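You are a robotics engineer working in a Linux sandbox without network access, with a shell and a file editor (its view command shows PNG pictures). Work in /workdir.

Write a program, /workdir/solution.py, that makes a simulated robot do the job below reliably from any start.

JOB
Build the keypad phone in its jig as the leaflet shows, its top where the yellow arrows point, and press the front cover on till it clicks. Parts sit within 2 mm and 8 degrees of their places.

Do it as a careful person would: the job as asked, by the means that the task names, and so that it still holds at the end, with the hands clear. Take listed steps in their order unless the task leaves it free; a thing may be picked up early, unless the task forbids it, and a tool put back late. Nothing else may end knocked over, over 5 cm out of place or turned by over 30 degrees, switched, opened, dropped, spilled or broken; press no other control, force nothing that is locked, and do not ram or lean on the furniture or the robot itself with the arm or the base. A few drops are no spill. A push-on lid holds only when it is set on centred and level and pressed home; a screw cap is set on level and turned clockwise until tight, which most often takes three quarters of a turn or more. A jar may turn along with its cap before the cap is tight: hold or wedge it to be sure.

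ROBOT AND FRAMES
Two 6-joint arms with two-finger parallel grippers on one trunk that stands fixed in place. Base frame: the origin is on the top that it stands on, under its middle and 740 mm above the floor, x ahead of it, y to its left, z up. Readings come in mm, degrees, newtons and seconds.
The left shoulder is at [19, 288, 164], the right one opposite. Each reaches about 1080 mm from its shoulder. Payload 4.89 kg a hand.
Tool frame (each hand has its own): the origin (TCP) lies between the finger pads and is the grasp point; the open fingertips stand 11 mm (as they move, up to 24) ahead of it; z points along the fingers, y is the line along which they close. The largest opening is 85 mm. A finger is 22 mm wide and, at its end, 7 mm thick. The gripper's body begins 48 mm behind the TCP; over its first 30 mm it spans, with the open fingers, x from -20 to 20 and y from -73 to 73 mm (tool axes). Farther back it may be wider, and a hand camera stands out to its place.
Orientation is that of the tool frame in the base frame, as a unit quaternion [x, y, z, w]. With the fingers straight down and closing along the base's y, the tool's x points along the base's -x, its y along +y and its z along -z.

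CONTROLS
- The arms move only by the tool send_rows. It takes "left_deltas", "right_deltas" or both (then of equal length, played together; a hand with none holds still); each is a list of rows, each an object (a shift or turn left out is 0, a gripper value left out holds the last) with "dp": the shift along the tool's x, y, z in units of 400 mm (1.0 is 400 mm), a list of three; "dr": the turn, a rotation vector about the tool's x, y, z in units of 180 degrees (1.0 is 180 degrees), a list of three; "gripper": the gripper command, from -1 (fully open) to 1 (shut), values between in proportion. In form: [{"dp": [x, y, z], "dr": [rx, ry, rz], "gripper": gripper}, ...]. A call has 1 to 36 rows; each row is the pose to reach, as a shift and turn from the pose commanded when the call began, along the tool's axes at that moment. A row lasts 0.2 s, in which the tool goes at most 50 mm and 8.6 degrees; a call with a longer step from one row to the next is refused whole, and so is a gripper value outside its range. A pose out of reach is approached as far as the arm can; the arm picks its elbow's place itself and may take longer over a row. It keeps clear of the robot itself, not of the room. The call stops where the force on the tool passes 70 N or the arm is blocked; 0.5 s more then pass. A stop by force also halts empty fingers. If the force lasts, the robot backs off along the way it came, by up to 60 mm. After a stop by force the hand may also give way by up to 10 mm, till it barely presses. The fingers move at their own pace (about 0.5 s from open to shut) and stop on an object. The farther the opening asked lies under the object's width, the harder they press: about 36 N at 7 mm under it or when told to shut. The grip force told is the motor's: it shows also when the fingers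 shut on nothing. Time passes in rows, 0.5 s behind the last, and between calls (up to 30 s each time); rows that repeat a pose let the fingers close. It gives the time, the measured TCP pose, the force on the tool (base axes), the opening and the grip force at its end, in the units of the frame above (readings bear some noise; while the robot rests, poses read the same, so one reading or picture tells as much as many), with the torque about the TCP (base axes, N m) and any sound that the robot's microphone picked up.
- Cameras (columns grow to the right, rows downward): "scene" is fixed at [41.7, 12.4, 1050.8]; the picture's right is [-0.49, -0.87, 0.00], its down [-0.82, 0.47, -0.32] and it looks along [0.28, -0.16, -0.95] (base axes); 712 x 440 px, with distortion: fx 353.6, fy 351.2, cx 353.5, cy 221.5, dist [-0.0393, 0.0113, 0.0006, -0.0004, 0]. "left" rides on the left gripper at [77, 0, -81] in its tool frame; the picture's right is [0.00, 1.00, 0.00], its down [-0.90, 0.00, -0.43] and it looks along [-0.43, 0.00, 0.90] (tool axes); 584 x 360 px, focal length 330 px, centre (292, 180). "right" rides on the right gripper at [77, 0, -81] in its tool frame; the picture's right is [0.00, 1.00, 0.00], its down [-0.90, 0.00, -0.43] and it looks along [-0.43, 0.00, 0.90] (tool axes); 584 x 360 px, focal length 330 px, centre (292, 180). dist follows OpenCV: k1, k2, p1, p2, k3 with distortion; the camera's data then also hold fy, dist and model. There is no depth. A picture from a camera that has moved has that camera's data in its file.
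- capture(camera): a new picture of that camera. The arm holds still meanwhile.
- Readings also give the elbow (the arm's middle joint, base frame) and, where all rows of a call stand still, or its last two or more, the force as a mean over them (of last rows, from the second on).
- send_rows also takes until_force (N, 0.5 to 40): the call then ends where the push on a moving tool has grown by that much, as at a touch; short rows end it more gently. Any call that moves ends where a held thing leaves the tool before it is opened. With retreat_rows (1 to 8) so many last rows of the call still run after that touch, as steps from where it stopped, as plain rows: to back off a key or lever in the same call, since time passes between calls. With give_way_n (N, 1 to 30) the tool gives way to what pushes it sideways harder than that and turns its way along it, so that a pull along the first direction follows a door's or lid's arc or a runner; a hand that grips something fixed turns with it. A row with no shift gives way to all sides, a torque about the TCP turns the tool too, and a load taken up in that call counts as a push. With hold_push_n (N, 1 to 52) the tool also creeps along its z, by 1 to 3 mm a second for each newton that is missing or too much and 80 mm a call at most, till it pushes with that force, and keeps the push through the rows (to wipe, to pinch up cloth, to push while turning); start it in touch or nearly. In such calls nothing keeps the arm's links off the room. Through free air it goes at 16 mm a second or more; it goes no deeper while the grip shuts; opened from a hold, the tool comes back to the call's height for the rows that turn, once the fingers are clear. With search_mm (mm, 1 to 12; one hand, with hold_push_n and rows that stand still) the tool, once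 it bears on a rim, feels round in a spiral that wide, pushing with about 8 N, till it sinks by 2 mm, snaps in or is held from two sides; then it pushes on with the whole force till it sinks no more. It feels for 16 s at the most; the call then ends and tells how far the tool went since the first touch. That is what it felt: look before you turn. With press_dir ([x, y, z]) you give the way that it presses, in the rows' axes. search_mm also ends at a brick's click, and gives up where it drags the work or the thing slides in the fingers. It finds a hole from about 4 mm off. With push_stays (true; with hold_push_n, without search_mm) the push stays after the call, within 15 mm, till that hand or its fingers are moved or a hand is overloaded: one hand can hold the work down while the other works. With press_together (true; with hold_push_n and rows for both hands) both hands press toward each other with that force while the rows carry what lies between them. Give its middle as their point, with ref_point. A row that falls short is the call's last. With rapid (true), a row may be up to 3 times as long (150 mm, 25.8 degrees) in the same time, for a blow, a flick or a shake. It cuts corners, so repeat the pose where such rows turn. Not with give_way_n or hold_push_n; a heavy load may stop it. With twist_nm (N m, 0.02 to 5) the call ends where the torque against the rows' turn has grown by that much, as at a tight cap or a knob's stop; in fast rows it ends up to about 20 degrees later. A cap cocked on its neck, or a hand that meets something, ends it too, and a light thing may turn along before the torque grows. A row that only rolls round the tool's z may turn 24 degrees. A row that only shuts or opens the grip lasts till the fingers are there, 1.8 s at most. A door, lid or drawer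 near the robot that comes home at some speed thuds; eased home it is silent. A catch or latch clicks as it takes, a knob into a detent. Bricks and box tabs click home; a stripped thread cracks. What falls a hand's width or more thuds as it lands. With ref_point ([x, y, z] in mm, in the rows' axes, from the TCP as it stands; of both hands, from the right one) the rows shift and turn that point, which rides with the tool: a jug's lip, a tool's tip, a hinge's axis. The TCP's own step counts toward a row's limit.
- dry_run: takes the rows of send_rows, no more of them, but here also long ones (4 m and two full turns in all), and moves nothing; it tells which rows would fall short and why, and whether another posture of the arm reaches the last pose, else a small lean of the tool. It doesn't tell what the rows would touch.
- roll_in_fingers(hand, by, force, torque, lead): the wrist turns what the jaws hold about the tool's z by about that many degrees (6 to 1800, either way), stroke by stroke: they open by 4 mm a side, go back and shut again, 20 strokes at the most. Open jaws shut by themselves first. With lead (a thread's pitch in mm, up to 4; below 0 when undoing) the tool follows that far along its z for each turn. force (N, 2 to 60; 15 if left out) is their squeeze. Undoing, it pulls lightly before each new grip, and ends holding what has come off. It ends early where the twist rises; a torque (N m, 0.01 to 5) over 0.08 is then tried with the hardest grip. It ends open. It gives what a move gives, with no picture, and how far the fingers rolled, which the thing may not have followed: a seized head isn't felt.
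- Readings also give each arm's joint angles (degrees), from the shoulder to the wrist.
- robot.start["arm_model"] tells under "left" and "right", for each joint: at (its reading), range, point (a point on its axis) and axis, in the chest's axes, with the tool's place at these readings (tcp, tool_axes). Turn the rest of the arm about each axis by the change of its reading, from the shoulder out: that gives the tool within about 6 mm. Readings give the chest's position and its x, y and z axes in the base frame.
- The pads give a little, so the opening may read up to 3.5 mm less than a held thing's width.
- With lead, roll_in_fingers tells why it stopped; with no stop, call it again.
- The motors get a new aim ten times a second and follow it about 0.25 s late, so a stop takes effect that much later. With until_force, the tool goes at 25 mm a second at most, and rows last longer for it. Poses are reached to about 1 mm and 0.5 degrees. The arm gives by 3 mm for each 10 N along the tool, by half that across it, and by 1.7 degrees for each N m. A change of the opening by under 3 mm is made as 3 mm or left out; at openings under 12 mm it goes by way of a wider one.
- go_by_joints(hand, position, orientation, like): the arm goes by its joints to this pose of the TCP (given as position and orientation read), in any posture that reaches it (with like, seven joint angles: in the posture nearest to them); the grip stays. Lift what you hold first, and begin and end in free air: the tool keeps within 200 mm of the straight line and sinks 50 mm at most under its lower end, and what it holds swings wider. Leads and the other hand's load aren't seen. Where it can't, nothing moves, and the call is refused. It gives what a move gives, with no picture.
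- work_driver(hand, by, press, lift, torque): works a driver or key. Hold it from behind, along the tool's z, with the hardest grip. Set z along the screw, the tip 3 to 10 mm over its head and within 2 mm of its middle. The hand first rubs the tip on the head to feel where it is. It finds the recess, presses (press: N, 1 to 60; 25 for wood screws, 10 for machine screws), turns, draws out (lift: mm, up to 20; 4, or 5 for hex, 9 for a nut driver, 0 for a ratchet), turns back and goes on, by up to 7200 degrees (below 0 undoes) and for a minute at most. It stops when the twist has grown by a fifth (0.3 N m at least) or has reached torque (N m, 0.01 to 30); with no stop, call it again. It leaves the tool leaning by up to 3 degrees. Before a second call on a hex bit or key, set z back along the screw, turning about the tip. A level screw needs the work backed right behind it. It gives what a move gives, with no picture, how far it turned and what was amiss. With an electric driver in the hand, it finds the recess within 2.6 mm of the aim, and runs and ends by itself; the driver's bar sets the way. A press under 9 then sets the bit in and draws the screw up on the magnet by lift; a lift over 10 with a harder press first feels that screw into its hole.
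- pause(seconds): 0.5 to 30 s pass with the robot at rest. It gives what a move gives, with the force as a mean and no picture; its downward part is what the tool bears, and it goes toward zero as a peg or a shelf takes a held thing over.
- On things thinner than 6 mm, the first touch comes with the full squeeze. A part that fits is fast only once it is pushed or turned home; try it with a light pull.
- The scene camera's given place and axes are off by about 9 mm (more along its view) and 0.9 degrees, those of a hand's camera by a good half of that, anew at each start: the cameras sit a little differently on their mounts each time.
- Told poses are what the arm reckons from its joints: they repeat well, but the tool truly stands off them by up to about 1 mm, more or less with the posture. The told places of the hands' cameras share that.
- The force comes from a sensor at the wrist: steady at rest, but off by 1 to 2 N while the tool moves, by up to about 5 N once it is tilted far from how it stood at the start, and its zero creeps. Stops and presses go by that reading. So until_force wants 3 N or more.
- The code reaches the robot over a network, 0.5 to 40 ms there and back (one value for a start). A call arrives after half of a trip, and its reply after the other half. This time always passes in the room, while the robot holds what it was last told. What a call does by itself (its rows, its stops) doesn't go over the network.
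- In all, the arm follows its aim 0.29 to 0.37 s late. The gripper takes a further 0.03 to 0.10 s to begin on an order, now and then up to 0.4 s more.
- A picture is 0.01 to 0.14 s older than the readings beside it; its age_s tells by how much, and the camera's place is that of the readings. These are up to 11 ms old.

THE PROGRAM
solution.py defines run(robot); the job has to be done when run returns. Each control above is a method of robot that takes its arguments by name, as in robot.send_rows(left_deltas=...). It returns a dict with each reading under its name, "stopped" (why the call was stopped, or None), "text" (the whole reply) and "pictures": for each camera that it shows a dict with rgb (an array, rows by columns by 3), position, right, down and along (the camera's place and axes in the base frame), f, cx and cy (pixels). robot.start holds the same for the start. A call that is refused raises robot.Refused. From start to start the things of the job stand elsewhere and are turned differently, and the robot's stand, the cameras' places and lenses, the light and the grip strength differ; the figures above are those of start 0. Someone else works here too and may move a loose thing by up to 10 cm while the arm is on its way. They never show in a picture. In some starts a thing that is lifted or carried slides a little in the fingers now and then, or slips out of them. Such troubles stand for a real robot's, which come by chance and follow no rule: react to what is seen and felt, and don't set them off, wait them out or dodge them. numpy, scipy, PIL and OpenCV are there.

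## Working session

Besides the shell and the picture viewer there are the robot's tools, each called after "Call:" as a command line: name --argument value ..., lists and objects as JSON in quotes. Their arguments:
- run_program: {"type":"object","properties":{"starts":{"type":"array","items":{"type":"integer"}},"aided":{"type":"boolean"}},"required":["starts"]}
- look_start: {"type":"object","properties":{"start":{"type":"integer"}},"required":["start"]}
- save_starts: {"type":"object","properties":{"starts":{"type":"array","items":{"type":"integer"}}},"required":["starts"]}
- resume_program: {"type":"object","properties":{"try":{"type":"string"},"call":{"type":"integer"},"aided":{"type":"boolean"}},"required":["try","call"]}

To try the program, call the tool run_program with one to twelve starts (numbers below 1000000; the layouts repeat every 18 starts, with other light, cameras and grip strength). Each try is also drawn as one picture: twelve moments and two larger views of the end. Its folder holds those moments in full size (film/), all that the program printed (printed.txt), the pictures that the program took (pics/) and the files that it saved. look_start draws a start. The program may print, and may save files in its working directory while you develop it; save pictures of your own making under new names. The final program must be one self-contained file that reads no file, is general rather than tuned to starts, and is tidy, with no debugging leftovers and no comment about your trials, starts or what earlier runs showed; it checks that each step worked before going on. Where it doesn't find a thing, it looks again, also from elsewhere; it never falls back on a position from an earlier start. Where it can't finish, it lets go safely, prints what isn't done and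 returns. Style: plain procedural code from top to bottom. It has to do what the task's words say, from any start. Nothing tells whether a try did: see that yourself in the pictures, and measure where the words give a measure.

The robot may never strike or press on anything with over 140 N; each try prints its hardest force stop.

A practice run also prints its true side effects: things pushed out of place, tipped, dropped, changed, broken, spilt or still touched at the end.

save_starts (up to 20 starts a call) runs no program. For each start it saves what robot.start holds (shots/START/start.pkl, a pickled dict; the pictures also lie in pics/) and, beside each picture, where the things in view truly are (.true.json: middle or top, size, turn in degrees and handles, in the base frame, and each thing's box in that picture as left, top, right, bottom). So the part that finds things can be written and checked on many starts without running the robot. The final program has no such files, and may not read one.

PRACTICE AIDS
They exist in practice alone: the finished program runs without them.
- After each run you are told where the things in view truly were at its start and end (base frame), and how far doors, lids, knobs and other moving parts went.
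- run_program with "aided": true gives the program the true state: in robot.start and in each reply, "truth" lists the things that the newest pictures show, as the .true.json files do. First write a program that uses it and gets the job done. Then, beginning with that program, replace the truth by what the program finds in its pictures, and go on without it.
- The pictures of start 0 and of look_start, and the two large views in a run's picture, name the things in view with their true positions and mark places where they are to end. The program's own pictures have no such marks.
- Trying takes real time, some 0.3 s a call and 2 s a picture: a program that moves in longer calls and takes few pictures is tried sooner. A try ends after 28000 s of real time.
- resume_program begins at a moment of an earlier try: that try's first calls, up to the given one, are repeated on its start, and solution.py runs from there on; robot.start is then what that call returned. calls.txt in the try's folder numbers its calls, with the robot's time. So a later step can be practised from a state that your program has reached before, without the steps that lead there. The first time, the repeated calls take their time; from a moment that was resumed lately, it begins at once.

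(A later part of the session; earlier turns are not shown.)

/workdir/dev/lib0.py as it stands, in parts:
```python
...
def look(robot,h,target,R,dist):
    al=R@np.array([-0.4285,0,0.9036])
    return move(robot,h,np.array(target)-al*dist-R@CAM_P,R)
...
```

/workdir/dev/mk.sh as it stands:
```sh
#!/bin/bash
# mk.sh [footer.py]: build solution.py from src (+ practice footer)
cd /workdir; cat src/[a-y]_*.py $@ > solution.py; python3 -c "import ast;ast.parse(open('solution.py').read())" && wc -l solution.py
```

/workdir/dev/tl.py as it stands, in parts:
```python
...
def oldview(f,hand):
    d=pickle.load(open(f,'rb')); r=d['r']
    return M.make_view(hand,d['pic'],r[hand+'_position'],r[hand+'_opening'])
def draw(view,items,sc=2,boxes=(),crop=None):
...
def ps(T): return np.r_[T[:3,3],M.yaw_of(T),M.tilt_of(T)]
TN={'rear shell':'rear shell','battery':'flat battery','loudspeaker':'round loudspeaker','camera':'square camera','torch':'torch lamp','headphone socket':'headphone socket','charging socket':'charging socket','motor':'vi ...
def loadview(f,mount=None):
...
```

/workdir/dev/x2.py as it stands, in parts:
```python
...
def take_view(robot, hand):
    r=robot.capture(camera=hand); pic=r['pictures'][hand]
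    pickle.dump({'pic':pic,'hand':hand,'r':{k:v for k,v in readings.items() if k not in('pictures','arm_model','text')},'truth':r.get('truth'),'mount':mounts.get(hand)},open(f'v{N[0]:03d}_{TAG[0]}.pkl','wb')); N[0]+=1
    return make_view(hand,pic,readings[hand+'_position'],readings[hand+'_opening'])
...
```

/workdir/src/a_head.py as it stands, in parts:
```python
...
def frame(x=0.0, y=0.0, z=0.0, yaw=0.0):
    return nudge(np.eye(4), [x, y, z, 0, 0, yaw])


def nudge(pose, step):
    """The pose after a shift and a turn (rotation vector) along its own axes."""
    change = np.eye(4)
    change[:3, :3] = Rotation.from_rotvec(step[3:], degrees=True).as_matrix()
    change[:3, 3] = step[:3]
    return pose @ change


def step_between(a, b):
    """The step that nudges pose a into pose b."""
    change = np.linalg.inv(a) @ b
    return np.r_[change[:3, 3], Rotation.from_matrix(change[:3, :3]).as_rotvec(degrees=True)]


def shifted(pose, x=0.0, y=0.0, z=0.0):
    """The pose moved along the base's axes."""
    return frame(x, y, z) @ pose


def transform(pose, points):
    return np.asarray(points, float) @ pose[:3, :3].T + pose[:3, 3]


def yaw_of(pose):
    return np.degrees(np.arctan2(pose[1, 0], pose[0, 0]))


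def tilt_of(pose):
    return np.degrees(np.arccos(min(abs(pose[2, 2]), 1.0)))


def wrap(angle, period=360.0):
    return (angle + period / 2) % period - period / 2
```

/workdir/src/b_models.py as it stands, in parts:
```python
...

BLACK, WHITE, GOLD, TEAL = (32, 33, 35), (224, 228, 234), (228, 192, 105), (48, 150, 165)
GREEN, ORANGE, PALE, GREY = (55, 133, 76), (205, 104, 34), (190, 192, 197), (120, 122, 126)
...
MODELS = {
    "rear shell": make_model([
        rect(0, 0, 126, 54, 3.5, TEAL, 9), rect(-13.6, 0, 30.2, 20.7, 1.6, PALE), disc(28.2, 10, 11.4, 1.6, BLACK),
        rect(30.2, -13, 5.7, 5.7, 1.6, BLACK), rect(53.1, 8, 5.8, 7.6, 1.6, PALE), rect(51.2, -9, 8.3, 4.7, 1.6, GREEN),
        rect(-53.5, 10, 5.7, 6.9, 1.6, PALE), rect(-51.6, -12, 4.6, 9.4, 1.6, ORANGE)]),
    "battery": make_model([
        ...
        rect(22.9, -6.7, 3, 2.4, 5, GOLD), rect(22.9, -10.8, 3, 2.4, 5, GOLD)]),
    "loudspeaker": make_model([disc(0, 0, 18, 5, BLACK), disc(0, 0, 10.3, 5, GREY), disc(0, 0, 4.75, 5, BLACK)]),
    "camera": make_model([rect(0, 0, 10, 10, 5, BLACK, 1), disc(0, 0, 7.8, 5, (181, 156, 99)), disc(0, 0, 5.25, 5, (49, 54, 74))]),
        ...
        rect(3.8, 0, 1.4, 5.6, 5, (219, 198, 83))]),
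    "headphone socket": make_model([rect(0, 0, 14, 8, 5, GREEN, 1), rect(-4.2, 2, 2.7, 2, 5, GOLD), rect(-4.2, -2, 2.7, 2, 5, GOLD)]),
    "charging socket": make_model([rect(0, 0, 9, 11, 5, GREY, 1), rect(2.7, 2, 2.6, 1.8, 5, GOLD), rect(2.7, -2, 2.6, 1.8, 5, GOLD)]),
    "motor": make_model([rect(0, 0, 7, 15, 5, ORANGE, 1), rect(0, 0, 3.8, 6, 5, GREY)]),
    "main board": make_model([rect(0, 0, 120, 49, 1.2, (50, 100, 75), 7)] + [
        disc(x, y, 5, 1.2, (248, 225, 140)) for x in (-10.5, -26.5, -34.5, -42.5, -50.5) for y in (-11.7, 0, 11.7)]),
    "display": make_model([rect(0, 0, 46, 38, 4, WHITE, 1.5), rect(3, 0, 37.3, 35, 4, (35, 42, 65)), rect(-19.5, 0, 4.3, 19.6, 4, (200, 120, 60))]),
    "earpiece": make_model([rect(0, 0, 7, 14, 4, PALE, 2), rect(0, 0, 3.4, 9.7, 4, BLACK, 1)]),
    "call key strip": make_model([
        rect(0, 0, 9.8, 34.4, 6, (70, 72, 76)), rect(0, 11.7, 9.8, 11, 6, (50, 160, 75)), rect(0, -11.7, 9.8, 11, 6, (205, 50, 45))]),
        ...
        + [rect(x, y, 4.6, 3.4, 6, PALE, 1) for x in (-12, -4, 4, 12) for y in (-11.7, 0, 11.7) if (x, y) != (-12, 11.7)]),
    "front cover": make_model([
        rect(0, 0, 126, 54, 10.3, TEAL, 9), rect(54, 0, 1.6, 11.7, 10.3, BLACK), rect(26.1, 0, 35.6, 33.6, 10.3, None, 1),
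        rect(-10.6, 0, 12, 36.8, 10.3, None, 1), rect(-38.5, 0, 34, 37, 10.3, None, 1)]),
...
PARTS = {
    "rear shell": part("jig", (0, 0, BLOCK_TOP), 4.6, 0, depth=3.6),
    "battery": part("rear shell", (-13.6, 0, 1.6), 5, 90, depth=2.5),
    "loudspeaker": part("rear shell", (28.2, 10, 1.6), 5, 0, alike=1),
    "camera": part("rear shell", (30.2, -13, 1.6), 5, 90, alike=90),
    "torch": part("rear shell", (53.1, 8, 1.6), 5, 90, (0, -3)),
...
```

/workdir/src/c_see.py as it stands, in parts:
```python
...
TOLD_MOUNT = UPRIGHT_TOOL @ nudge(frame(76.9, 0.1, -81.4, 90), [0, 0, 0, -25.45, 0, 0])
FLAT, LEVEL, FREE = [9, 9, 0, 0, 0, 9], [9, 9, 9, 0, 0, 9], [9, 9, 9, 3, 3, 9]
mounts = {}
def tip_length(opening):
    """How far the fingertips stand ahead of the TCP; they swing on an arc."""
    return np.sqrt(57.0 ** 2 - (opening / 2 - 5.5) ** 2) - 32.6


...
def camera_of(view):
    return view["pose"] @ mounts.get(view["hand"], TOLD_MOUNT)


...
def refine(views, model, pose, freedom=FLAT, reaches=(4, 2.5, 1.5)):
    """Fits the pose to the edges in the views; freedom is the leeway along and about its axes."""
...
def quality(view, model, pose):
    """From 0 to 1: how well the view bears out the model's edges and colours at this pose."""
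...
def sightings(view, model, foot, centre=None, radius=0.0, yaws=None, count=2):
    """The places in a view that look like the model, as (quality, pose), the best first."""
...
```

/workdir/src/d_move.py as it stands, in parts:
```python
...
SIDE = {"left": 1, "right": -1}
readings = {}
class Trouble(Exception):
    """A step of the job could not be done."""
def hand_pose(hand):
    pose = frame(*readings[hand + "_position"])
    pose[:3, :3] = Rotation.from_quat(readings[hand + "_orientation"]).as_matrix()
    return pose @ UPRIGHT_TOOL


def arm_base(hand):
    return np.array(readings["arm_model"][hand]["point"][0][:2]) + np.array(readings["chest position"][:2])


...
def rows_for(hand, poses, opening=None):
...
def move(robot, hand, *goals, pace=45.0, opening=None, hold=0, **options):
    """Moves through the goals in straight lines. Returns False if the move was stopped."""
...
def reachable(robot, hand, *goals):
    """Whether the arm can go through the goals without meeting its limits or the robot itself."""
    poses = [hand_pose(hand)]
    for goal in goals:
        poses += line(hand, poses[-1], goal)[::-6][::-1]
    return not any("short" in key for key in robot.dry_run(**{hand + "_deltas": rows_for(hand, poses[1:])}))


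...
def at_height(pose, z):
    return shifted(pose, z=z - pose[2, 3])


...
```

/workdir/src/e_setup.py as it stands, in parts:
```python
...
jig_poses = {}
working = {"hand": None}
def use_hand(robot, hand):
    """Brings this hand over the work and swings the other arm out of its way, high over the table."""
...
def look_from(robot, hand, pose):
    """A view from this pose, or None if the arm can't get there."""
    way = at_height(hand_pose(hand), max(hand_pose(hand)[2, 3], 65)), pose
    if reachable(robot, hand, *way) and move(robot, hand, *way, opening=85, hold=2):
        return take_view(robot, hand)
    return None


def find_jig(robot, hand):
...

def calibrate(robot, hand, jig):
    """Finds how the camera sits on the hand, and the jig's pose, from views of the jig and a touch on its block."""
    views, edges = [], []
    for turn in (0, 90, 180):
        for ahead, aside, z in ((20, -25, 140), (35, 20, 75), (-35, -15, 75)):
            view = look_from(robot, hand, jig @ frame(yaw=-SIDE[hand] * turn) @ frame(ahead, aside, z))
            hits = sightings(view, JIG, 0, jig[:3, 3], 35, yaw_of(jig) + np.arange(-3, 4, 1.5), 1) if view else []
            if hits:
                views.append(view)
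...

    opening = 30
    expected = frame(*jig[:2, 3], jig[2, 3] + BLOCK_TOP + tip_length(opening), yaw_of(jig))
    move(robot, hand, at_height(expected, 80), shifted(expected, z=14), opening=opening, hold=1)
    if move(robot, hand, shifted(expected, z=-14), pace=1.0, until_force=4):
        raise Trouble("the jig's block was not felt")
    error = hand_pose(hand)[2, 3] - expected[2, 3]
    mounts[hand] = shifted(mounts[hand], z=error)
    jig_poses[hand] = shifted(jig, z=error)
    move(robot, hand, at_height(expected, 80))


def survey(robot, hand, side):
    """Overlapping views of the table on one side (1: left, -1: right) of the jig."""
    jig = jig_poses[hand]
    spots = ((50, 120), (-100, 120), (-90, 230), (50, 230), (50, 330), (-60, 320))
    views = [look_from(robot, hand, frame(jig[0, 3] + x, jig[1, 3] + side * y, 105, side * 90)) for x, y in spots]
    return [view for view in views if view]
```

View /workdir/pics/a.png

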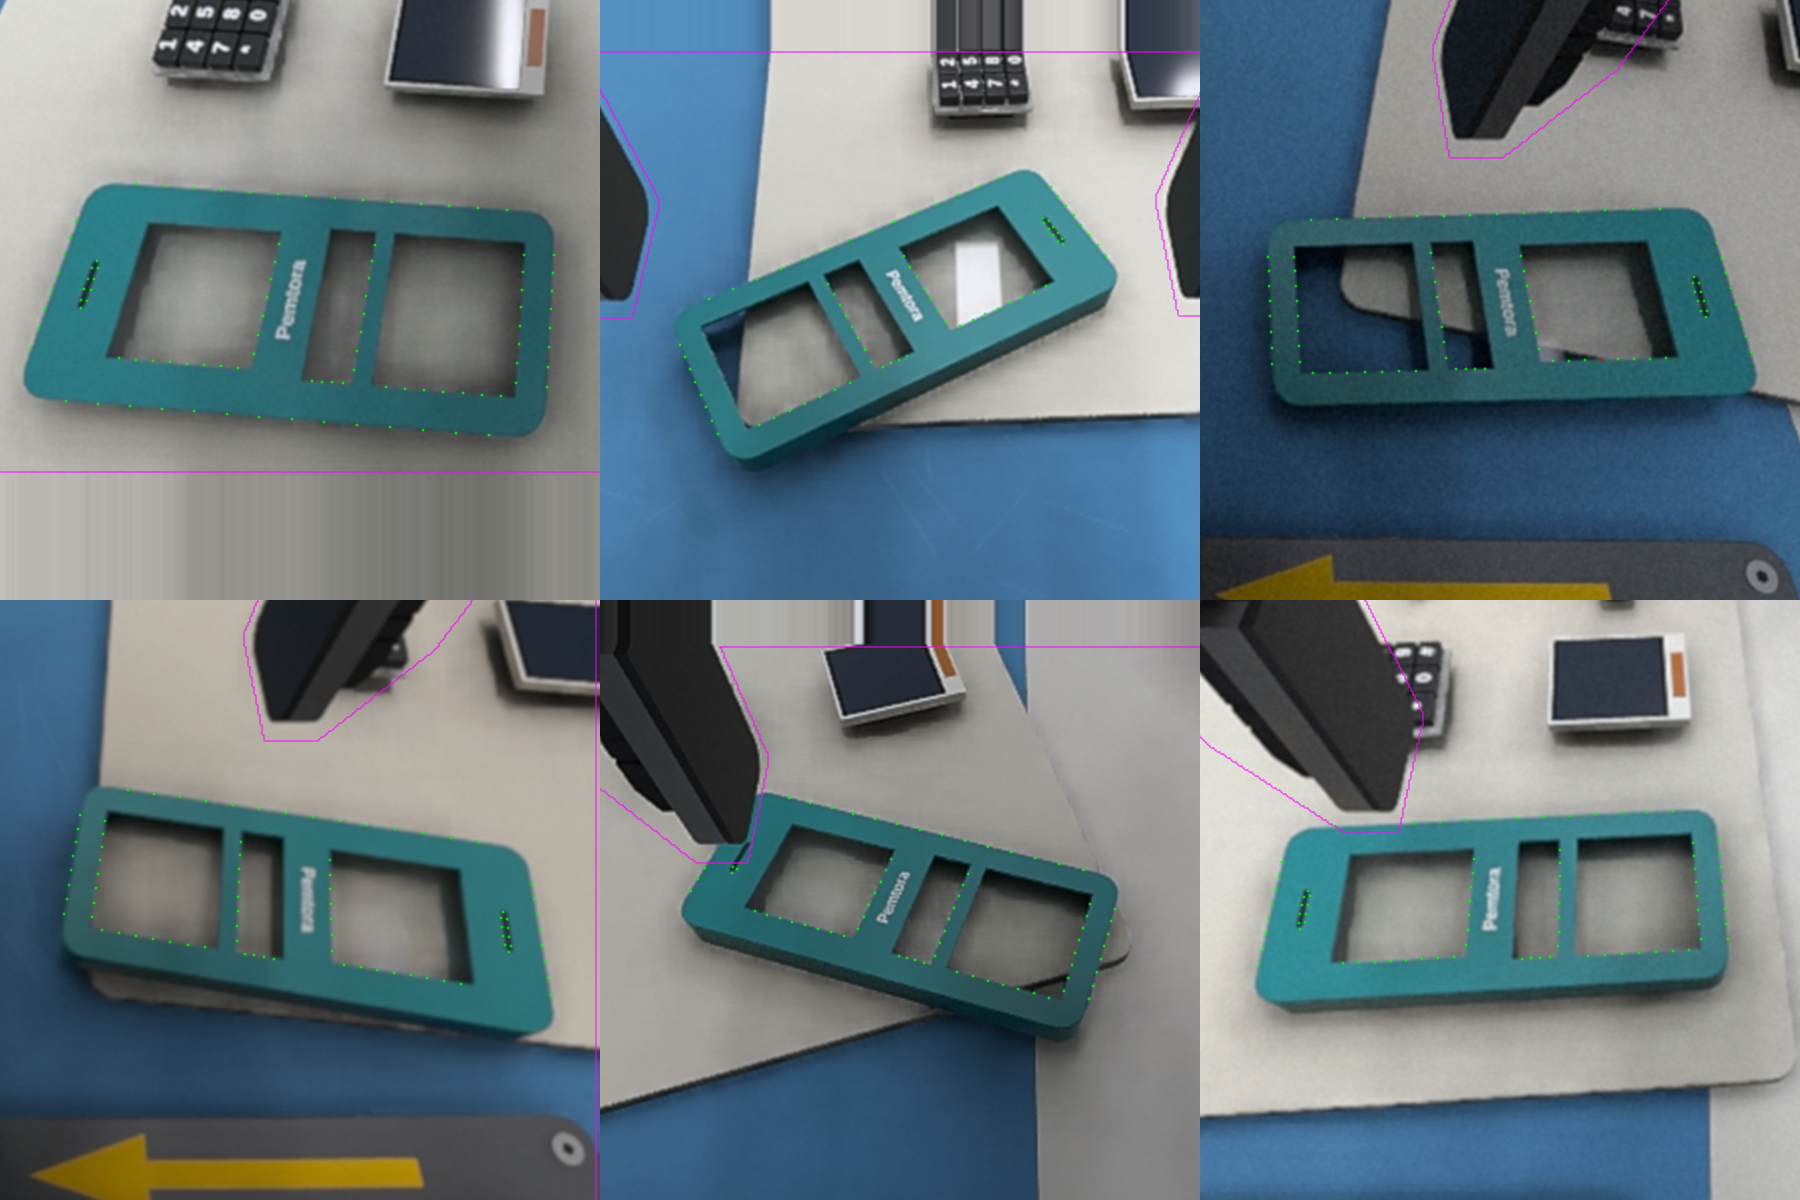

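```bash
cd /workdir/src; sed -i 's/rect(54, 0, 1.6, 11.7, 10.3, BLACK)/rect(54, 0, 1.6, 11.7, 10.3, (32, 68, 73))/; s/(228, 192, 105), (48, 150, 165)/(228, 192, 105), (56, 142, 152)/' b_models.py
python3 - <<'E'
s=open('e_setup.py').read()
s=s.replace('jig_poses[hand] = shifted(jig, z=error)','jig_poses[hand] = frame(*jig[:2, 3], jig[2, 3] + error, yaw_of(jig))')
s=s.replace('spots = ((50, 120), (-100, 120), (-90, 230), (50, 230), (50, 330), (-60, 320))','spots = ((25, 130), (-105, 130), (-95, 230), (30, 230), (30, 330), (-70, 320))')
open('e_setup.py','w').write(s)
E
cat > f_find.py <<'E'
# ---------------------------------------------------------------- finding parts

surveys = {"left": [], "right": []}
placed = {"jig": np.eye(4)}
PEDESTAL = 13.0


def seat_of(hand, name):
    return jig_poses[hand] @ placed[PARTS[name]["rests_on"]] @ PARTS[name]["seat"]


def turned_like(name, pose, yaw):
    """Of the poses that look the same as this one, the one nearest to the yaw."""
    return pose @ frame(yaw=yaw + wrap(yaw_of(pose) - yaw, PARTS[name]["alike"]) - yaw_of(pose))


def is_large(name):
    return MODELS[name]["size"].max() > 100


def examine(robot, hand, name, guess):
    """The part's pose from two close views around the guess, or None if it isn't there."""
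    model, part = MODELS[name], PARTS[name]
    views, poses = [], []
    stands = [(turn, back, aside) for turn in (0, 180, 90, 270) for back in (0, 50) for aside in (35, -35)]
    for turn, back, aside in stands:
        middle = frame(*guess[:2, 3], max(guess[2, 3] + part["height"] + 45, 68), yaw_of(guess) + part["grip_yaw"] + turn)
        stand = middle @ frame(-back, aside)
        if views and np.linalg.norm((stand @ mounts[hand] - camera_of(views[0]))[:2, 3]) < 45:
            continue
        view = look_from(robot, hand, stand)
        if view is None:
            continue
        hits = sightings(view, model, guess[2, 3], guess[:3, 3], 25)
        if not hits or hits[0][0] < 0.3:
            return None
        views.append(view)
        poses.append(hits[0][1])
        if len(views) == 2:
            break
    else:
        return None

    # The two sight lines to the part meet at its true height.
    centre = np.r_[np.average(model["points"], axis=0, weights=model["weights"])]
    points = [transform(pose, centre) for pose in poses]
    rays = [point - camera_of(view)[:3, 3] for point, view in zip(points, views)]
    rays = [ray / ray[2] for ray in rays]
    rise = (points[1] - points[0]) @ (rays[0] - rays[1]) / np.sum((rays[0] - rays[1]) ** 2)
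    pose = refine(views, model, shifted(poses[0], *rays[0] * rise), FREE if is_large(name) else LEVEL, (6, 4, 2.5, 1.5))
    if np.mean([quality(view, model, pose) for view in views]) < 0.5 or not -2 < pose[2, 3] < 40:
        return None
    if tilt_of(pose) < 1.2:
        pose = frame(*pose[:3, 3], yaw_of(pose))
    return turned_like(name, pose, yaw_of(guess))


def guesses(name, hands):
    """Places in the surveys that may be the part, as (hand, pose), the most likely first."""
    hits = []
    for hand in hands:
        for view in surveys[hand]:
            for score, pose in sightings(view, MODELS[name], 5 if name == "front cover" else PEDESTAL):
                if score > 0.8:
                    yield hand, pose
                elif score > 0.35:
                    hits.append((score, hand, pose))
    for _, hand, pose in sorted(hits, key=lambda hit: -hit[0]):
        yield hand, pose


def find(robot, name):
    """The part's pose as the working hand sees it. Surveys anew if the old surveys don't lead to it."""
    for afresh in range(3):
        hands = sorted(SIDE, key=lambda hand: hand != working["hand"])
        if afresh:
            hands = hands[afresh - 1:afresh]
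            use_hand(robot, hands[0])
            surveys[hands[0]] = survey(robot, hands[0], -SIDE[hands[0]])
        tried = []
        for hand, guess in guesses(name, hands):
            if len(tried) < 4 and all(np.linalg.norm(guess[:2, 3] - place) > 12 for place in tried):
                tried.append(guess[:2, 3])
                use_hand(robot, hand)
                pose = examine(robot, hand, name, turned_like(name, guess, working["kit_yaw"]))
                if pose is not None:
                    return pose
    raise Trouble(f"the {name} was not found")


E
cat > g_handle.py <<'E'
# ---------------------------------------------------------------- handling parts

def grip_on(name, yaw, lean=0):
    """The hand's pose in the part's frame for a grip, and the part's width between the jaws.

    A leaning hand takes the part with the lower corners of its pads.
    """
    part = PARTS[name]
    width = MODELS[name]["size"][0 if yaw % 180 else 1]
    at, depth = part["grip_at"], part["depth"]
    if lean or (yaw - part["grip_yaw"]) % 180:
        at, depth = (0, 0), max(min(part["height"] - 1, 4.5), depth)
    corner = nudge(frame(*at, part["height"] - depth, yaw), [0, 0, 0, 0, lean, 0])
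    return corner @ frame(-11 * np.sign(lean), 0, tip_length(width - 1)), width


def choose_grip(robot, hand, name, pose):
    """The first grip that the arm can reach, and whether the part can be seated with it."""
    yaw = PARTS[name]["grip_yaw"]
    for lean in (0, 15, -15, 30, 45):
        for turn in (0, 180, 90, 270):
            grip, width = grip_on(name, yaw + turn, lean)
            goal = pose @ grip
            if width < 70 and reachable(robot, hand, at_height(hand_pose(hand), 80), at_height(goal, 80), goal):
                return grip, width, lean == 0 and turn % 180 == 0
    raise Trouble(f"the {name} is out of reach")


def untilted(hand, goal):
    """The goal, but with the slight tilt that the hand has now: correcting that would shift the fingers."""
    pose = frame(yaw=wrap(yaw_of(goal) - yaw_of(hand_pose(hand)))) @ hand_pose(hand)
    pose[:3, 3] = goal[:3, 3]
    return pose


def off_side(hand, goal, amount, height):
    """A pose over the goal and a little to one side, round the arm's base."""
    out = goal[:2, 3] - arm_base(hand)
    aside = np.array([-out[1], out[0]]) / np.linalg.norm(out) * amount
    return shifted(goal, *aside, height) @ frame(yaw=-0.5 * amount)


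def lower(robot, hand, goal, clear):
    """Comes down to the goal from off_side, so that the joints' play stays taken up, and straight from
    the height clear on. Returns how far over the goal the hand ended."""
    for amount, height in ((1.1, clear + 2), (0, clear), (0, clear * 0.6), (0, clear * 0.35)):
        if amount == 0 and height < clear and np.linalg.norm((hand_pose(hand) - goal)[:2, 3]) < 0.25:
            break
        if not move(robot, hand, untilted(hand, off_side(hand, goal, amount, height)), pace=3, hold=2, until_force=5):
            return hand_pose(hand)[2, 3] - goal[2, 3]
    move(robot, hand, untilted(hand, goal), pace=1.2, hold=2, until_force=5)
    return hand_pose(hand)[2, 3] - goal[2, 3]


def set_jaws(robot, hand, opening):
    rows = rows_for(hand, [hand_pose(hand)] * 3, opening)
    readings.update(robot.send_rows(**{hand + "_deltas": rows}))
    return readings[hand + "_opening"]


def rise(robot, hand, z, **options):
    return move(robot, hand, at_height(hand_pose(hand), max(z, hand_pose(hand)[2, 3])), **options)


def let_go(robot, hand):
    """Opens the jaws just enough, so as to touch nothing beside the part, and lifts the hand."""
    set_jaws(robot, hand, readings[hand + "_opening"] + 3.3)
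    rise(robot, hand, hand_pose(hand)[2, 3] + 14, pace=5)


def pick(robot, hand, name, pose, grip, width):
    """Takes hold of the part. Returns its pose in the hand's frame, or None if it wasn't caught."""
    model = MODELS[name]
    above = off_side(hand, pose @ grip, 2.4, 14)
    rise(robot, hand, 65)
    if not move(robot, hand, at_height(above, max(65, above[2, 3])), above, opening=width + 9, hold=2):
        return None
    view = take_view(robot, hand)
    pose = refine([view], model, pose)
    if quality(view, model, pose) < 0.35:
        return None
    if lower(robot, hand, pose @ grip, 6) > 1 or not width - 3.5 < set_jaws(robot, hand, width - 5) < width + 1.5:
        let_go(robot, hand)
        return None
    # The pads square and centre the part; only its place along them is as it was seen.
    offset = step_between(pose @ grip, hand_pose(hand))
    return np.linalg.inv(nudge(grip, offset * [1, 0, 1, 0, 1, 0]))


def check_hold(robot, hand, name, held):
    """The part's pose in the hand's frame as a new view shows it, or None if it has slid or is gone."""
    view = take_view(robot, hand)
    expected = view["pose"] @ held
    pose = refine([view], MODELS[name], expected)
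    slide = step_between(expected, pose)
    if quality(view, MODELS[name], pose) < 0.35 or np.linalg.norm(slide[:2]) > 1.0:
        return None
    along = (np.linalg.inv(view["pose"]) @ pose - held)[0, 3]
    return frame(along) @ held


def carry(robot, hand, held, target, clearance):
    """Brings the held part over the target, its foot at the height clearance. Returns False if it was lost."""
    above = off_side(hand, target @ np.linalg.inv(held), 2.4, clearance - target[2, 3])
    return rise(robot, hand, above[2, 3], pace=12) and move(robot, hand, above, pace=25, hold=2)


E
cat > h_job.py <<'E'
# ---------------------------------------------------------------- the job

def in_place(robot, hand, name):
    """Looks at the seat. Returns whether the part sits in it, and its pose if it is near."""
    seat = seat_of(hand, name)
    pose = examine(robot, hand, name, seat)
    if pose is None:
        return False, None
    error = step_between(seat, pose)
    return np.linalg.norm(error[:2]) < 1.4 and abs(error[2]) < 1.0 and abs(error[5]) < 5.5 and tilt_of(pose) < 1.2, pose


def fit_part(robot, name):
    """Finds the part and sets it into its seat; whatever goes wrong on the way, it starts again from a look."""
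    pose = None
    for attempt in range(8):
        if pose is None:
            pose = find(robot, name)
        hand = working["hand"]
        if attempt == 0 and PARTS[name]["alike"] == 360:
            working["kit_yaw"] = yaw_of(pose)
        if attempt == 0 and (name == "rear shell" or is_large(name)):
            working["spare_place", name] = frame(*pose[:3, 3], yaw_of(pose))
        grip, width, direct = choose_grip(robot, hand, name, pose)
        held = pick(robot, hand, name, pose, grip, width)
        if held is None:
            pose = examine(robot, hand, name, pose)
            continue
        seat = seat_of(hand, name)
        spare = working["spare_place", name if is_large(name) else "rear shell"]
        spare = frame(*spare[:3, 3], yaw_of(pose))
        clearance = seat[2, 3] + 14
        if direct and carry(robot, hand, held, seat, clearance):
            checked = check_hold(robot, hand, name, held)
            if checked is not None:
                lower(robot, hand, shifted(seat @ np.linalg.inv(checked), z=-0.2), 6)
                let_go(robot, hand)
                done, pose = in_place(robot, hand, name)
                if done:
                    pose = frame(*pose[:2, 3], seat[2, 3], yaw_of(pose))
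                    placed[name] = np.linalg.inv(jig_poses[hand]) @ pose
                    return
                continue
        pose = None
        if readings[hand + "_opening"] > width - 3.5 and carry(robot, hand, held, spare, clearance):
            lower(robot, hand, shifted(spare @ np.linalg.inv(held), z=-3), 6)
            let_go(robot, hand)
            pose = examine(robot, hand, name, spare)
    raise Trouble(f"the {name} could not be seated")


def press_cover(robot):
    """Presses on the cover's two long sides, beside the keys, until it clicks."""
    hand, opening = working["hand"], 39
    touch = jig_poses[hand] @ placed["front cover"] @ frame(0, 0, PARTS["front cover"]["height"] + tip_length(opening))
    move(robot, hand, at_height(touch, 80), shifted(touch, z=6), opening=opening, hold=2)
    move(robot, hand, untilted(hand, shifted(touch, z=-3)), pace=1, until_force=4)
    for force in (30, 50):
        move(robot, hand, hand_pose(hand), hold=14, hold_push_n=force)
        if "click" in readings["text"]:
            rise(robot, hand, 80)
            return
    raise Trouble("the front cover did not click")


def run(robot):
    readings.update(robot.start)
    working.update(hand=None, kit_yaw=0.0)
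    try:
        jig = None
        for hand in SIDE:
            use_hand(robot, hand)
            calibrate(robot, hand, find_jig(robot, hand) if jig is None else jig)
            jig = jig_poses[hand]
            surveys[hand] = survey(robot, hand, -SIDE[hand])
        for name in PARTS:
            fit_part(robot, name)
        press_cover(robot)
        print("The phone is built and its cover has clicked home.")
    except (Trouble, robot.Refused) as trouble:
        print(f"Not finished: {trouble}. Still to be fitted: {[name for name in PARTS if name not in placed]}")
    if working["hand"]:
        rise(robot, working["hand"], 150, opening=85)
E
cat > /workdir/dev/dbg.py <<'E'


# ======== practice footer
import pickle
np.set_printoptions(precision=2,suppress=True,linewidth=200)
_N=[0]; _TAG=['']; _CALLS=[0]; _TRUTH={}
TN={'rear shell':'rear shell','battery':'flat battery','loudspeaker':'round loudspeaker','camera':'square camera','torch':'torch lamp','headphone socket':'headphone socket','charging socket':'charging socket','motor':'vibration motor','main board':'main board','display':'display','earpiece':'earpiece','call key strip':'call key strip','keypad':'number keypad','front cover':'front cover'}
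def _ps(T):
    if isinstance(T,np.ndarray) and T.shape==(4,4): return '<%.2f %.2f %.2f | %.1f t%.1f>'%(*T[:3,3],yaw_of(T),tilt_of(T))
    if isinstance(T,(tuple,list)): return '('+', '.join(_ps(t) for t in T)+')'
    if isinstance(T,float): return '%.2f'%T
    return str(T)
def _tr(name):
    t=_TRUTH.get(TN.get(name))
    return '' if not t else f" TRUE {t['centre']} {wrap(t['yaw']+90):.0f} t{t['tilt']} z{t['foot_top_z']}"
class _Proxy:
    def __init__(s,r): s.r=r; s.start=r.start; s.Refused=r.Refused
    def __getattr__(s,k):
        def f(**kw):
            _CALLS[0]+=1
            r=getattr(s.r,k)(**kw)
            if k=='capture':
                hand=kw['camera']; _TRUTH.clear(); _TRUTH.update({t['name']:t for t in r.get('truth') or []})
                pickle.dump({'pic':r['pictures'][hand],'hand':hand,'r':{k:v for k,v in readings.items() if k not in('pictures','arm_model','text','truth')},'truth':r.get('truth'),'mount':mounts.get(hand)},open(f'v{_N[0]:03d}_{_TAG[0]}.pkl','wb')); _N[0]+=1
            elif k!='dry_run':
                extra={a:b for a,b in r.items() if a not in('text','pictures','truth','time') and b and not a.startswith(('left_','right_','chest'))}
                if extra: print(f'      ! call {_CALLS[0]}',{a:str(b)[:150] for a,b in extra.items()},_ps([np.array(r[h+'_position']) for h in SIDE if h+'_deltas' in kw]),[r[h+'_force'] for h in SIDE if h+'_deltas' in kw])
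            return r
        return f
def _wrap(fn,show):
    f=globals()[fn]
    def g(*a,**k):
        old=_TAG[0]; name=next((x for x in a if isinstance(x,str) and x in PARTS),None)
        if fn not in('lower','carry'): _TAG[0]=fn+('-'+name.replace(' ','_') if name else '')
        n0=_N[0]; r=f(*a,**k); _TAG[0]=old
        print(f'[{_CALLS[0]} v{n0}] {fn}',show(a,r),_tr(name) if name and _N[0]>n0 else '')
        return r
    globals()[fn]=g
_wrap('calibrate',lambda a,r:(a[1],_ps(jig_poses[a[1]]),mounts[a[1]][:3,3]-TOLD_MOUNT[:3,3]))
_wrap('survey',lambda a,r:(a[1],len(r)))
_wrap('examine',lambda a,r:f'{a[2]} guess {_ps(a[3])} -> {_ps(r)}')
_wrap('choose_grip',lambda a,r:_ps(r))
_wrap('pick',lambda a,r:f"{_ps(r)} opening {readings[a[1]+'_opening']} f {readings[a[1]+'_grasp_force']}")
_wrap('lower',lambda a,r:f"err {hand_pose(a[1])[:3,3]-a[2][:3,3]} yaw {wrap(yaw_of(hand_pose(a[1]))-yaw_of(a[2])):.2f} F {readings[a[1]+'_force']}")
_wrap('check_hold',lambda a,r:f"{_ps(r)} opening {readings[a[1]+'_opening']} part at {_ps(hand_pose(a[1])@a[3])}")
_wrap('in_place',lambda a,r:f"{a[2]} {r[0]} err {None if r[1] is None else step_between(seat_of(a[1],a[2]),r[1])}")
_wrap('fit_part',lambda a,r:f'=========== {a[1]} done')
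_wrap('press_cover',lambda a,r:'')
_run=run
def run(robot): _run(_Proxy(robot))
E
/workdir/dev/mk.sh dev/dbg.py
```

```text
911 solution.py
```

Call:
run_program --starts '[0]' --aided true

```text
start 0: the program ran to its end; ended at 221 s after 216 calls; force stops 0; side effects: none; picture: runs/011_start0/film.png
truly, at the start (base frame, mm): rear shell middle [263.0, 45.0, 19.0], turned -83.0 degrees; flat battery middle [213.0, 211.0, 16.0], turned -83.0 degrees; round loudspeaker middle [275.0, 243.0, 16.0], turned -83.0 degrees; main board middle [254.0, 125.0, 14.0], turned -83.0 degrees; display middle [245.0, -350.0, 15.0], turned -94.0 degrees; call key strip middle [241.0, -411.0, 16.0], turned -94.0 degrees; number keypad middle [320.0, -355.0, 16.0], turned -94.0 degrees; front cover middle [285.0, -272.0, 10.0], turned -94.0 degrees; leaflet middle [590.0, -148.0, 133.0], turned -89.0 degrees; parts board middle [277.0, 138.0, 7.0], turned -83.0 degrees
truly, at the end (base frame, mm): rear shell middle [261.0, 73.0, 16.0], turned -83.0 degrees; flat battery middle [213.0, 211.0, 16.0], turned -83.0 degrees; round loudspeaker middle [275.0, 243.0, 16.0], turned -83.0 degrees; main board middle [255.0, 126.0, 14.0], turned -83.0 degrees; display middle [245.0, -350.0, 15.0], turned -94.0 degrees; earpiece middle [316.0, -416.0, 15.0], turned -94.0 degrees; call key strip middle [241.0, -411.0, 16.0], turned -94.0 degrees; number keypad middle [320.0, -355.0, 16.0], turned -94.0 degrees; front cover middle [285.0, -272.0, 10.0], turned -94.0 degrees; parts board middle [301.0, -335.0, 7.0], turned -94.0 degrees; red sleeve middle [402.0, -790.0, 42.0], turned -90.0 degrees; green cell middle [258.0, -825.0, 37.0], turned -90.0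 degrees; green cell middle [300.0, -825.0, 37.0], turned 98.0 degrees; leaflet middle [590.0, -148.0, 133.0], turned -89.0 degrees
{"right joints allow a turn about the tool's z of": '[210.0, -130.0]'} ([351.8 129.1 105.3]) [[0.3, 0.2, -0.2]]
      ! call 183 {"right joints allow a turn about the tool's z of": '[210.0, -140.0]'} ([350.9 230.3 104.4]) [[0.4, -0.5, -0.3]]
      ! call 186 {"right joints allow a turn about the tool's z of": '[200.0, -140.0]'} ([251.1 219.8 104.9]) [[0.6, 0.1, -0.3]]
[187 v43] survey ('right', 6) 
      ! call 189 {"right joints allow a turn about the tool's z of": '[120.0, -220.0]'} ([256.6 107.3  68.2]) [[0.6, -0.3, 0.1]]
      ! call 192 {"right joints allow a turn about the tool's z of": '[130.0, -210.0]'} ([264.5  37.6  68.1]) [[0.7, 0.3, -0.2]]
[193 v49] examine rear shell guess <260.70 72.41 13.00 | 7.3 t0.0> -> None  TRUE [261.0, 73.0, 16.0] 7 t13 z[5.0, 28.0]
      ! call 194 {"right joints allow a turn about the tool's z of": '[170.0, -170.0]'} ([ 366.8 -288.   679.4]) [[0.2, -0.1, 0.3]]
      ! call 195 {"left joints allow a turn about the tool's z of": '[170.0, -170.0]'} ([364.6 287.4 679.8]) [[-0.2, 0.4, -0.1]]
      ! call 196 {"right joints allow a turn about the tool's z of": '[170.0, -170.0]'} ([ 11.  -90.5 679.3]) [[0.5, -0.1, -0.3]]
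      ! call 197 {"left joints allow a turn about the tool's z of": '[210.0, -130.0]'} ([299.6  60.3 329.5]) [[0.2, 0.9, 0.4]]
      ! call 199 {"left joints allow a turn about the tool's z of": '[140.0, -210.0]'} ([ 348.4 -230.5  105.5]) [[-0.2, 0.6, -0.2]]
      ! call 202 {"left joints allow a turn about the tool's z of": '[150.0, -200.0]'} ([ 215.9 -231.   105.2]) [[0.4, 0.1, -0.3]]
      ! call 205 {"left joints allow a turn about the tool's z of": '[150.0, -190.0]'} ([ 226.5 -329.9  104.4]) [[-0.6, 0.4, 0.1]]
      ! call 208 {"left joints allow a turn about the tool's z of": '[140.0, -200.0]'} ([ 350.5 -331.   105. ]) [[-0.3, 0.3, -0.6]]
      ! call 211 {"left joints allow a turn about the tool's z of": '[140.0, -200.0]'} ([ 351.9 -430.5  105.2]) [[-0.1, 0.2, 0.3]]
      ! call 214 {"left joints allow a turn about the tool's z of": '[150.0, -190.0]'} ([ 250.8 -420.6  104.4]) [[0.4, 0.5, 0.3]]
[215 v51] survey ('left', 6) 
Not finished: the rear shell was not found. Still to be fitted: ['rear shell', 'battery', 'loudspeaker', 'camera', 'torch', 'headphone socket', 'charging socket', 'motor', 'main board', 'display', 'earpiece', 'call key strip', 'keypad', 'front cover']
      ! call 216 {"left joints allow a turn about the tool's z of": '[150.0, -190.0]'} ([ 250.8 -420.8  149.7]) [[-0.3, -0.3, -0.4]]
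```

```bash
cd /workdir; sed -i "s/not a.startswith(('left_','right_','chest'))/not a.startswith(('left_','right_','chest')) and 'allow a turn' not in a/" dev/dbg.py; grep -v "allow a turn" runs/011_start0/printed.txt | cut -c1-230; grep "!" runs/011_start0/printed.txt | grep -v "call [0-9]* {\"[a-z]* joints allow a turn about the tool's z of\": '[^']*'}" | cut -c1-400; ls runs/011_start0 | head -70 | tr '\n' ' '
```

```text
[38 v1] calibrate ('left', '<321.17 -100.49 -0.10 | -0.0 t0.0>', array([-9.03, -1.06, -2.72])) 
[56 v10] survey ('left', 6) 
[91 v16] calibrate ('right', '<321.54 -100.04 0.30 | 0.1 t0.0>', array([-1.04, -1.2 , -3.75])) 
[109 v25] survey ('right', 6) 
[115 v31] examine rear shell guess <262.66 45.29 13.00 | 6.9 t0.0> -> <262.41 45.34 13.54 | 7.0 t0.0>  TRUE [263.0, 45.0, 19.0] 7 t0 z[13.0, 24.0]
[116 v33] choose_grip (<0.00 0.00 21.39 | 0.0 t0.0>, 54.00, True) 
[124 v34] lower err [ 0.15 -0.64  0.27] yaw -0.23 F [0.7, 0.1, -0.4] 
[127 v33] pick None opening 53.5 f 0.1  TRUE [263.0, 45.0, 19.0] 7 t0 z[13.0, 24.0]
[133 v34] examine rear shell guess <262.41 45.34 13.54 | 7.0 t0.0> -> <261.42 56.00 13.77 | 6.9 t0.0>  TRUE [262.0, 56.0, 19.0] 7 t0 z[13.0, 24.0]
[134 v36] choose_grip (<0.00 0.00 21.39 | 0.0 t0.0>, 54.00, True) 
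[142 v37] lower err [ 0.44 -0.2   0.14] yaw -0.10 F [0.5, 0.1, -0.2] 
[145 v36] pick None opening 52.1 f 0.1  TRUE [262.0, 56.0, 19.0] 7 t0 z[13.0, 24.0]
[151 v37] examine rear shell guess <261.42 56.00 13.77 | 6.9 t0.0> -> <260.90 71.77 10.96 | 7.4 t12.7>  TRUE [261.0, 73.0, 16.0] 7 t13 z[5.0, 28.0]
[152 v39] choose_grip (<0.00 0.00 21.39 | 0.0 t0.0>, 54.00, True) 
[158 v40] lower err [0.77 0.91 5.81] yaw -0.00 F [0.9, -1.5, 1.2] 
[160 v39] pick None opening 67.2 f 0.0  TRUE [261.0, 73.0, 16.0] 7 t13 z[5.0, 28.0]
[166 v40] examine rear shell guess <260.90 71.77 10.96 | 7.4 t12.7> -> None  TRUE [261.0, 73.0, 16.0] 7 t13 z[5.0, 28.0]
[169 v42] examine rear shell guess <262.66 45.29 13.00 | 6.9 t0.0> -> None  TRUE [261.0, 73.0, 16.0] 7 t13 z[5.0, 28.0]
[187 v43] survey ('right', 6) 
[193 v49] examine rear shell guess <260.70 72.41 13.00 | 7.3 t0.0> -> None  TRUE [261.0, 73.0, 16.0] 7 t13 z[5.0, 28.0]
[215 v51] survey ('left', 6) 
Not finished: the rear shell was not found. Still to be fitted: ['rear shell', 'battery', 'loudspeaker', 'camera', 'torch', 'headphone socket', 'charging socket', 'motor', 'main board', 'display', 'earpiece', 'call key strip', 'ke
      ! call 37 {'stopped': "stopped in row 19 (left hand): the force on the tool changed by as much as was asked; the commanded pose now lies on the row's line, as far along as t", "left joints allow a turn about the tool's z of": '[220.0, -120.0]', 'stopped in row 19 (left hand)': "the force on the tool changed by as much as was asked; the commanded pose now lies on the row's line, as far along 
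      ! call 90 {'stopped': "stopped in row 20 (right hand): the force on the tool changed by as much as was asked; the commanded pose now lies on the row's line, as far along as ", "right joints allow a turn about the tool's z of": '[140.0, -200.0]', 'stopped in row 20 (right hand)': "the force on the tool changed by as much as was asked; the commanded pose now lies on the row's line, as far alon
      ! call 125 {'stopped': 'stopped in row 3 (right hand): the held thing left the tool; the commanded pose is now the measured one', "right joints allow a turn about the tool's z of": '[130.0, -220.0]', 'stopped in row 3 (right hand)': 'the held thing left the tool; the commanded pose is now the measured one'} ([262.4  45.   34.5]) [[0.4, 0.2, -0.1]]
      ! call 143 {'stopped': 'stopped in row 2 (right hand): the held thing left the tool; the commanded pose is now the measured one', "right joints allow a turn about the tool's z of": '[130.0, -220.0]', 'stopped in row 2 (right hand)': 'the held thing left the tool; the commanded pose is now the measured one'} ([261.8  55.7  34.8]) [[0.4, 0.2, -0.2]]
      ! call 158 {'stopped': "stopped in row 4 (right hand): the force on the tool changed by as much as was asked; the commanded pose now lies on the row's line, as far along as t", "right joints allow a turn about the tool's z of": '[120.0, -220.0]', 'stopped in row 4 (right hand)': "the force on the tool changed by as much as was asked; the commanded pose now lies on the row's line, as far alon
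calls.txt film film.png pics printed.txt solution.py v000_.pkl v001_calibrate.pkl v002_calibrate.pkl v003_calibrate.pkl v004_calibrate.pkl v005_calibrate.pkl v006_calibrate.pkl v007_calibrate.pkl v008_calibrate.pkl v009_calibrate.pkl v010_survey.pkl v011_survey.pkl v012_survey.pkl v013_survey.pkl v014_survey.pkl v015_survey.pkl v016_calibrate.pkl v017_calibrate.pkl v018_calibrate.pkl v019_calibrate.pkl v020_calibrate.pkl v021_calibrate.pkl v022_calibrate.pkl v023_calibrate.pkl v024_calibrate.pkl v025_survey.pkl v026_survey.pkl v027_survey.pkl v028_survey.pkl v029_survey.pkl v030_survey.pkl v031_examine-rear_shell.pkl v032_examine-rear_shell.pkl v033_pick-rear_shell.pkl v034_examine-rear_shell.pkl v035_examine-rear_shell.pkl v036_pick-rear_shell.pkl v037_examine-rear_shell.pkl v038_examine-rear_shell.pkl v039_pick-rear_shell.pkl v040_examine-rear_shell.pkl v041_examine-rear_shell.pkl v042_examine-rear_shell.pkl v043_survey.pkl v044_survey.pkl v045_survey.pkl v046_survey.pkl v047_survey.pkl v048_survey.pkl v049_examine-rear_shell.pkl v050_examine-rear_shell.pkl v051_survey.pkl v052_survey.pkl v053_survey.pkl v054_survey.pkl v055_survey.pkl v056_survey.pkl 
```

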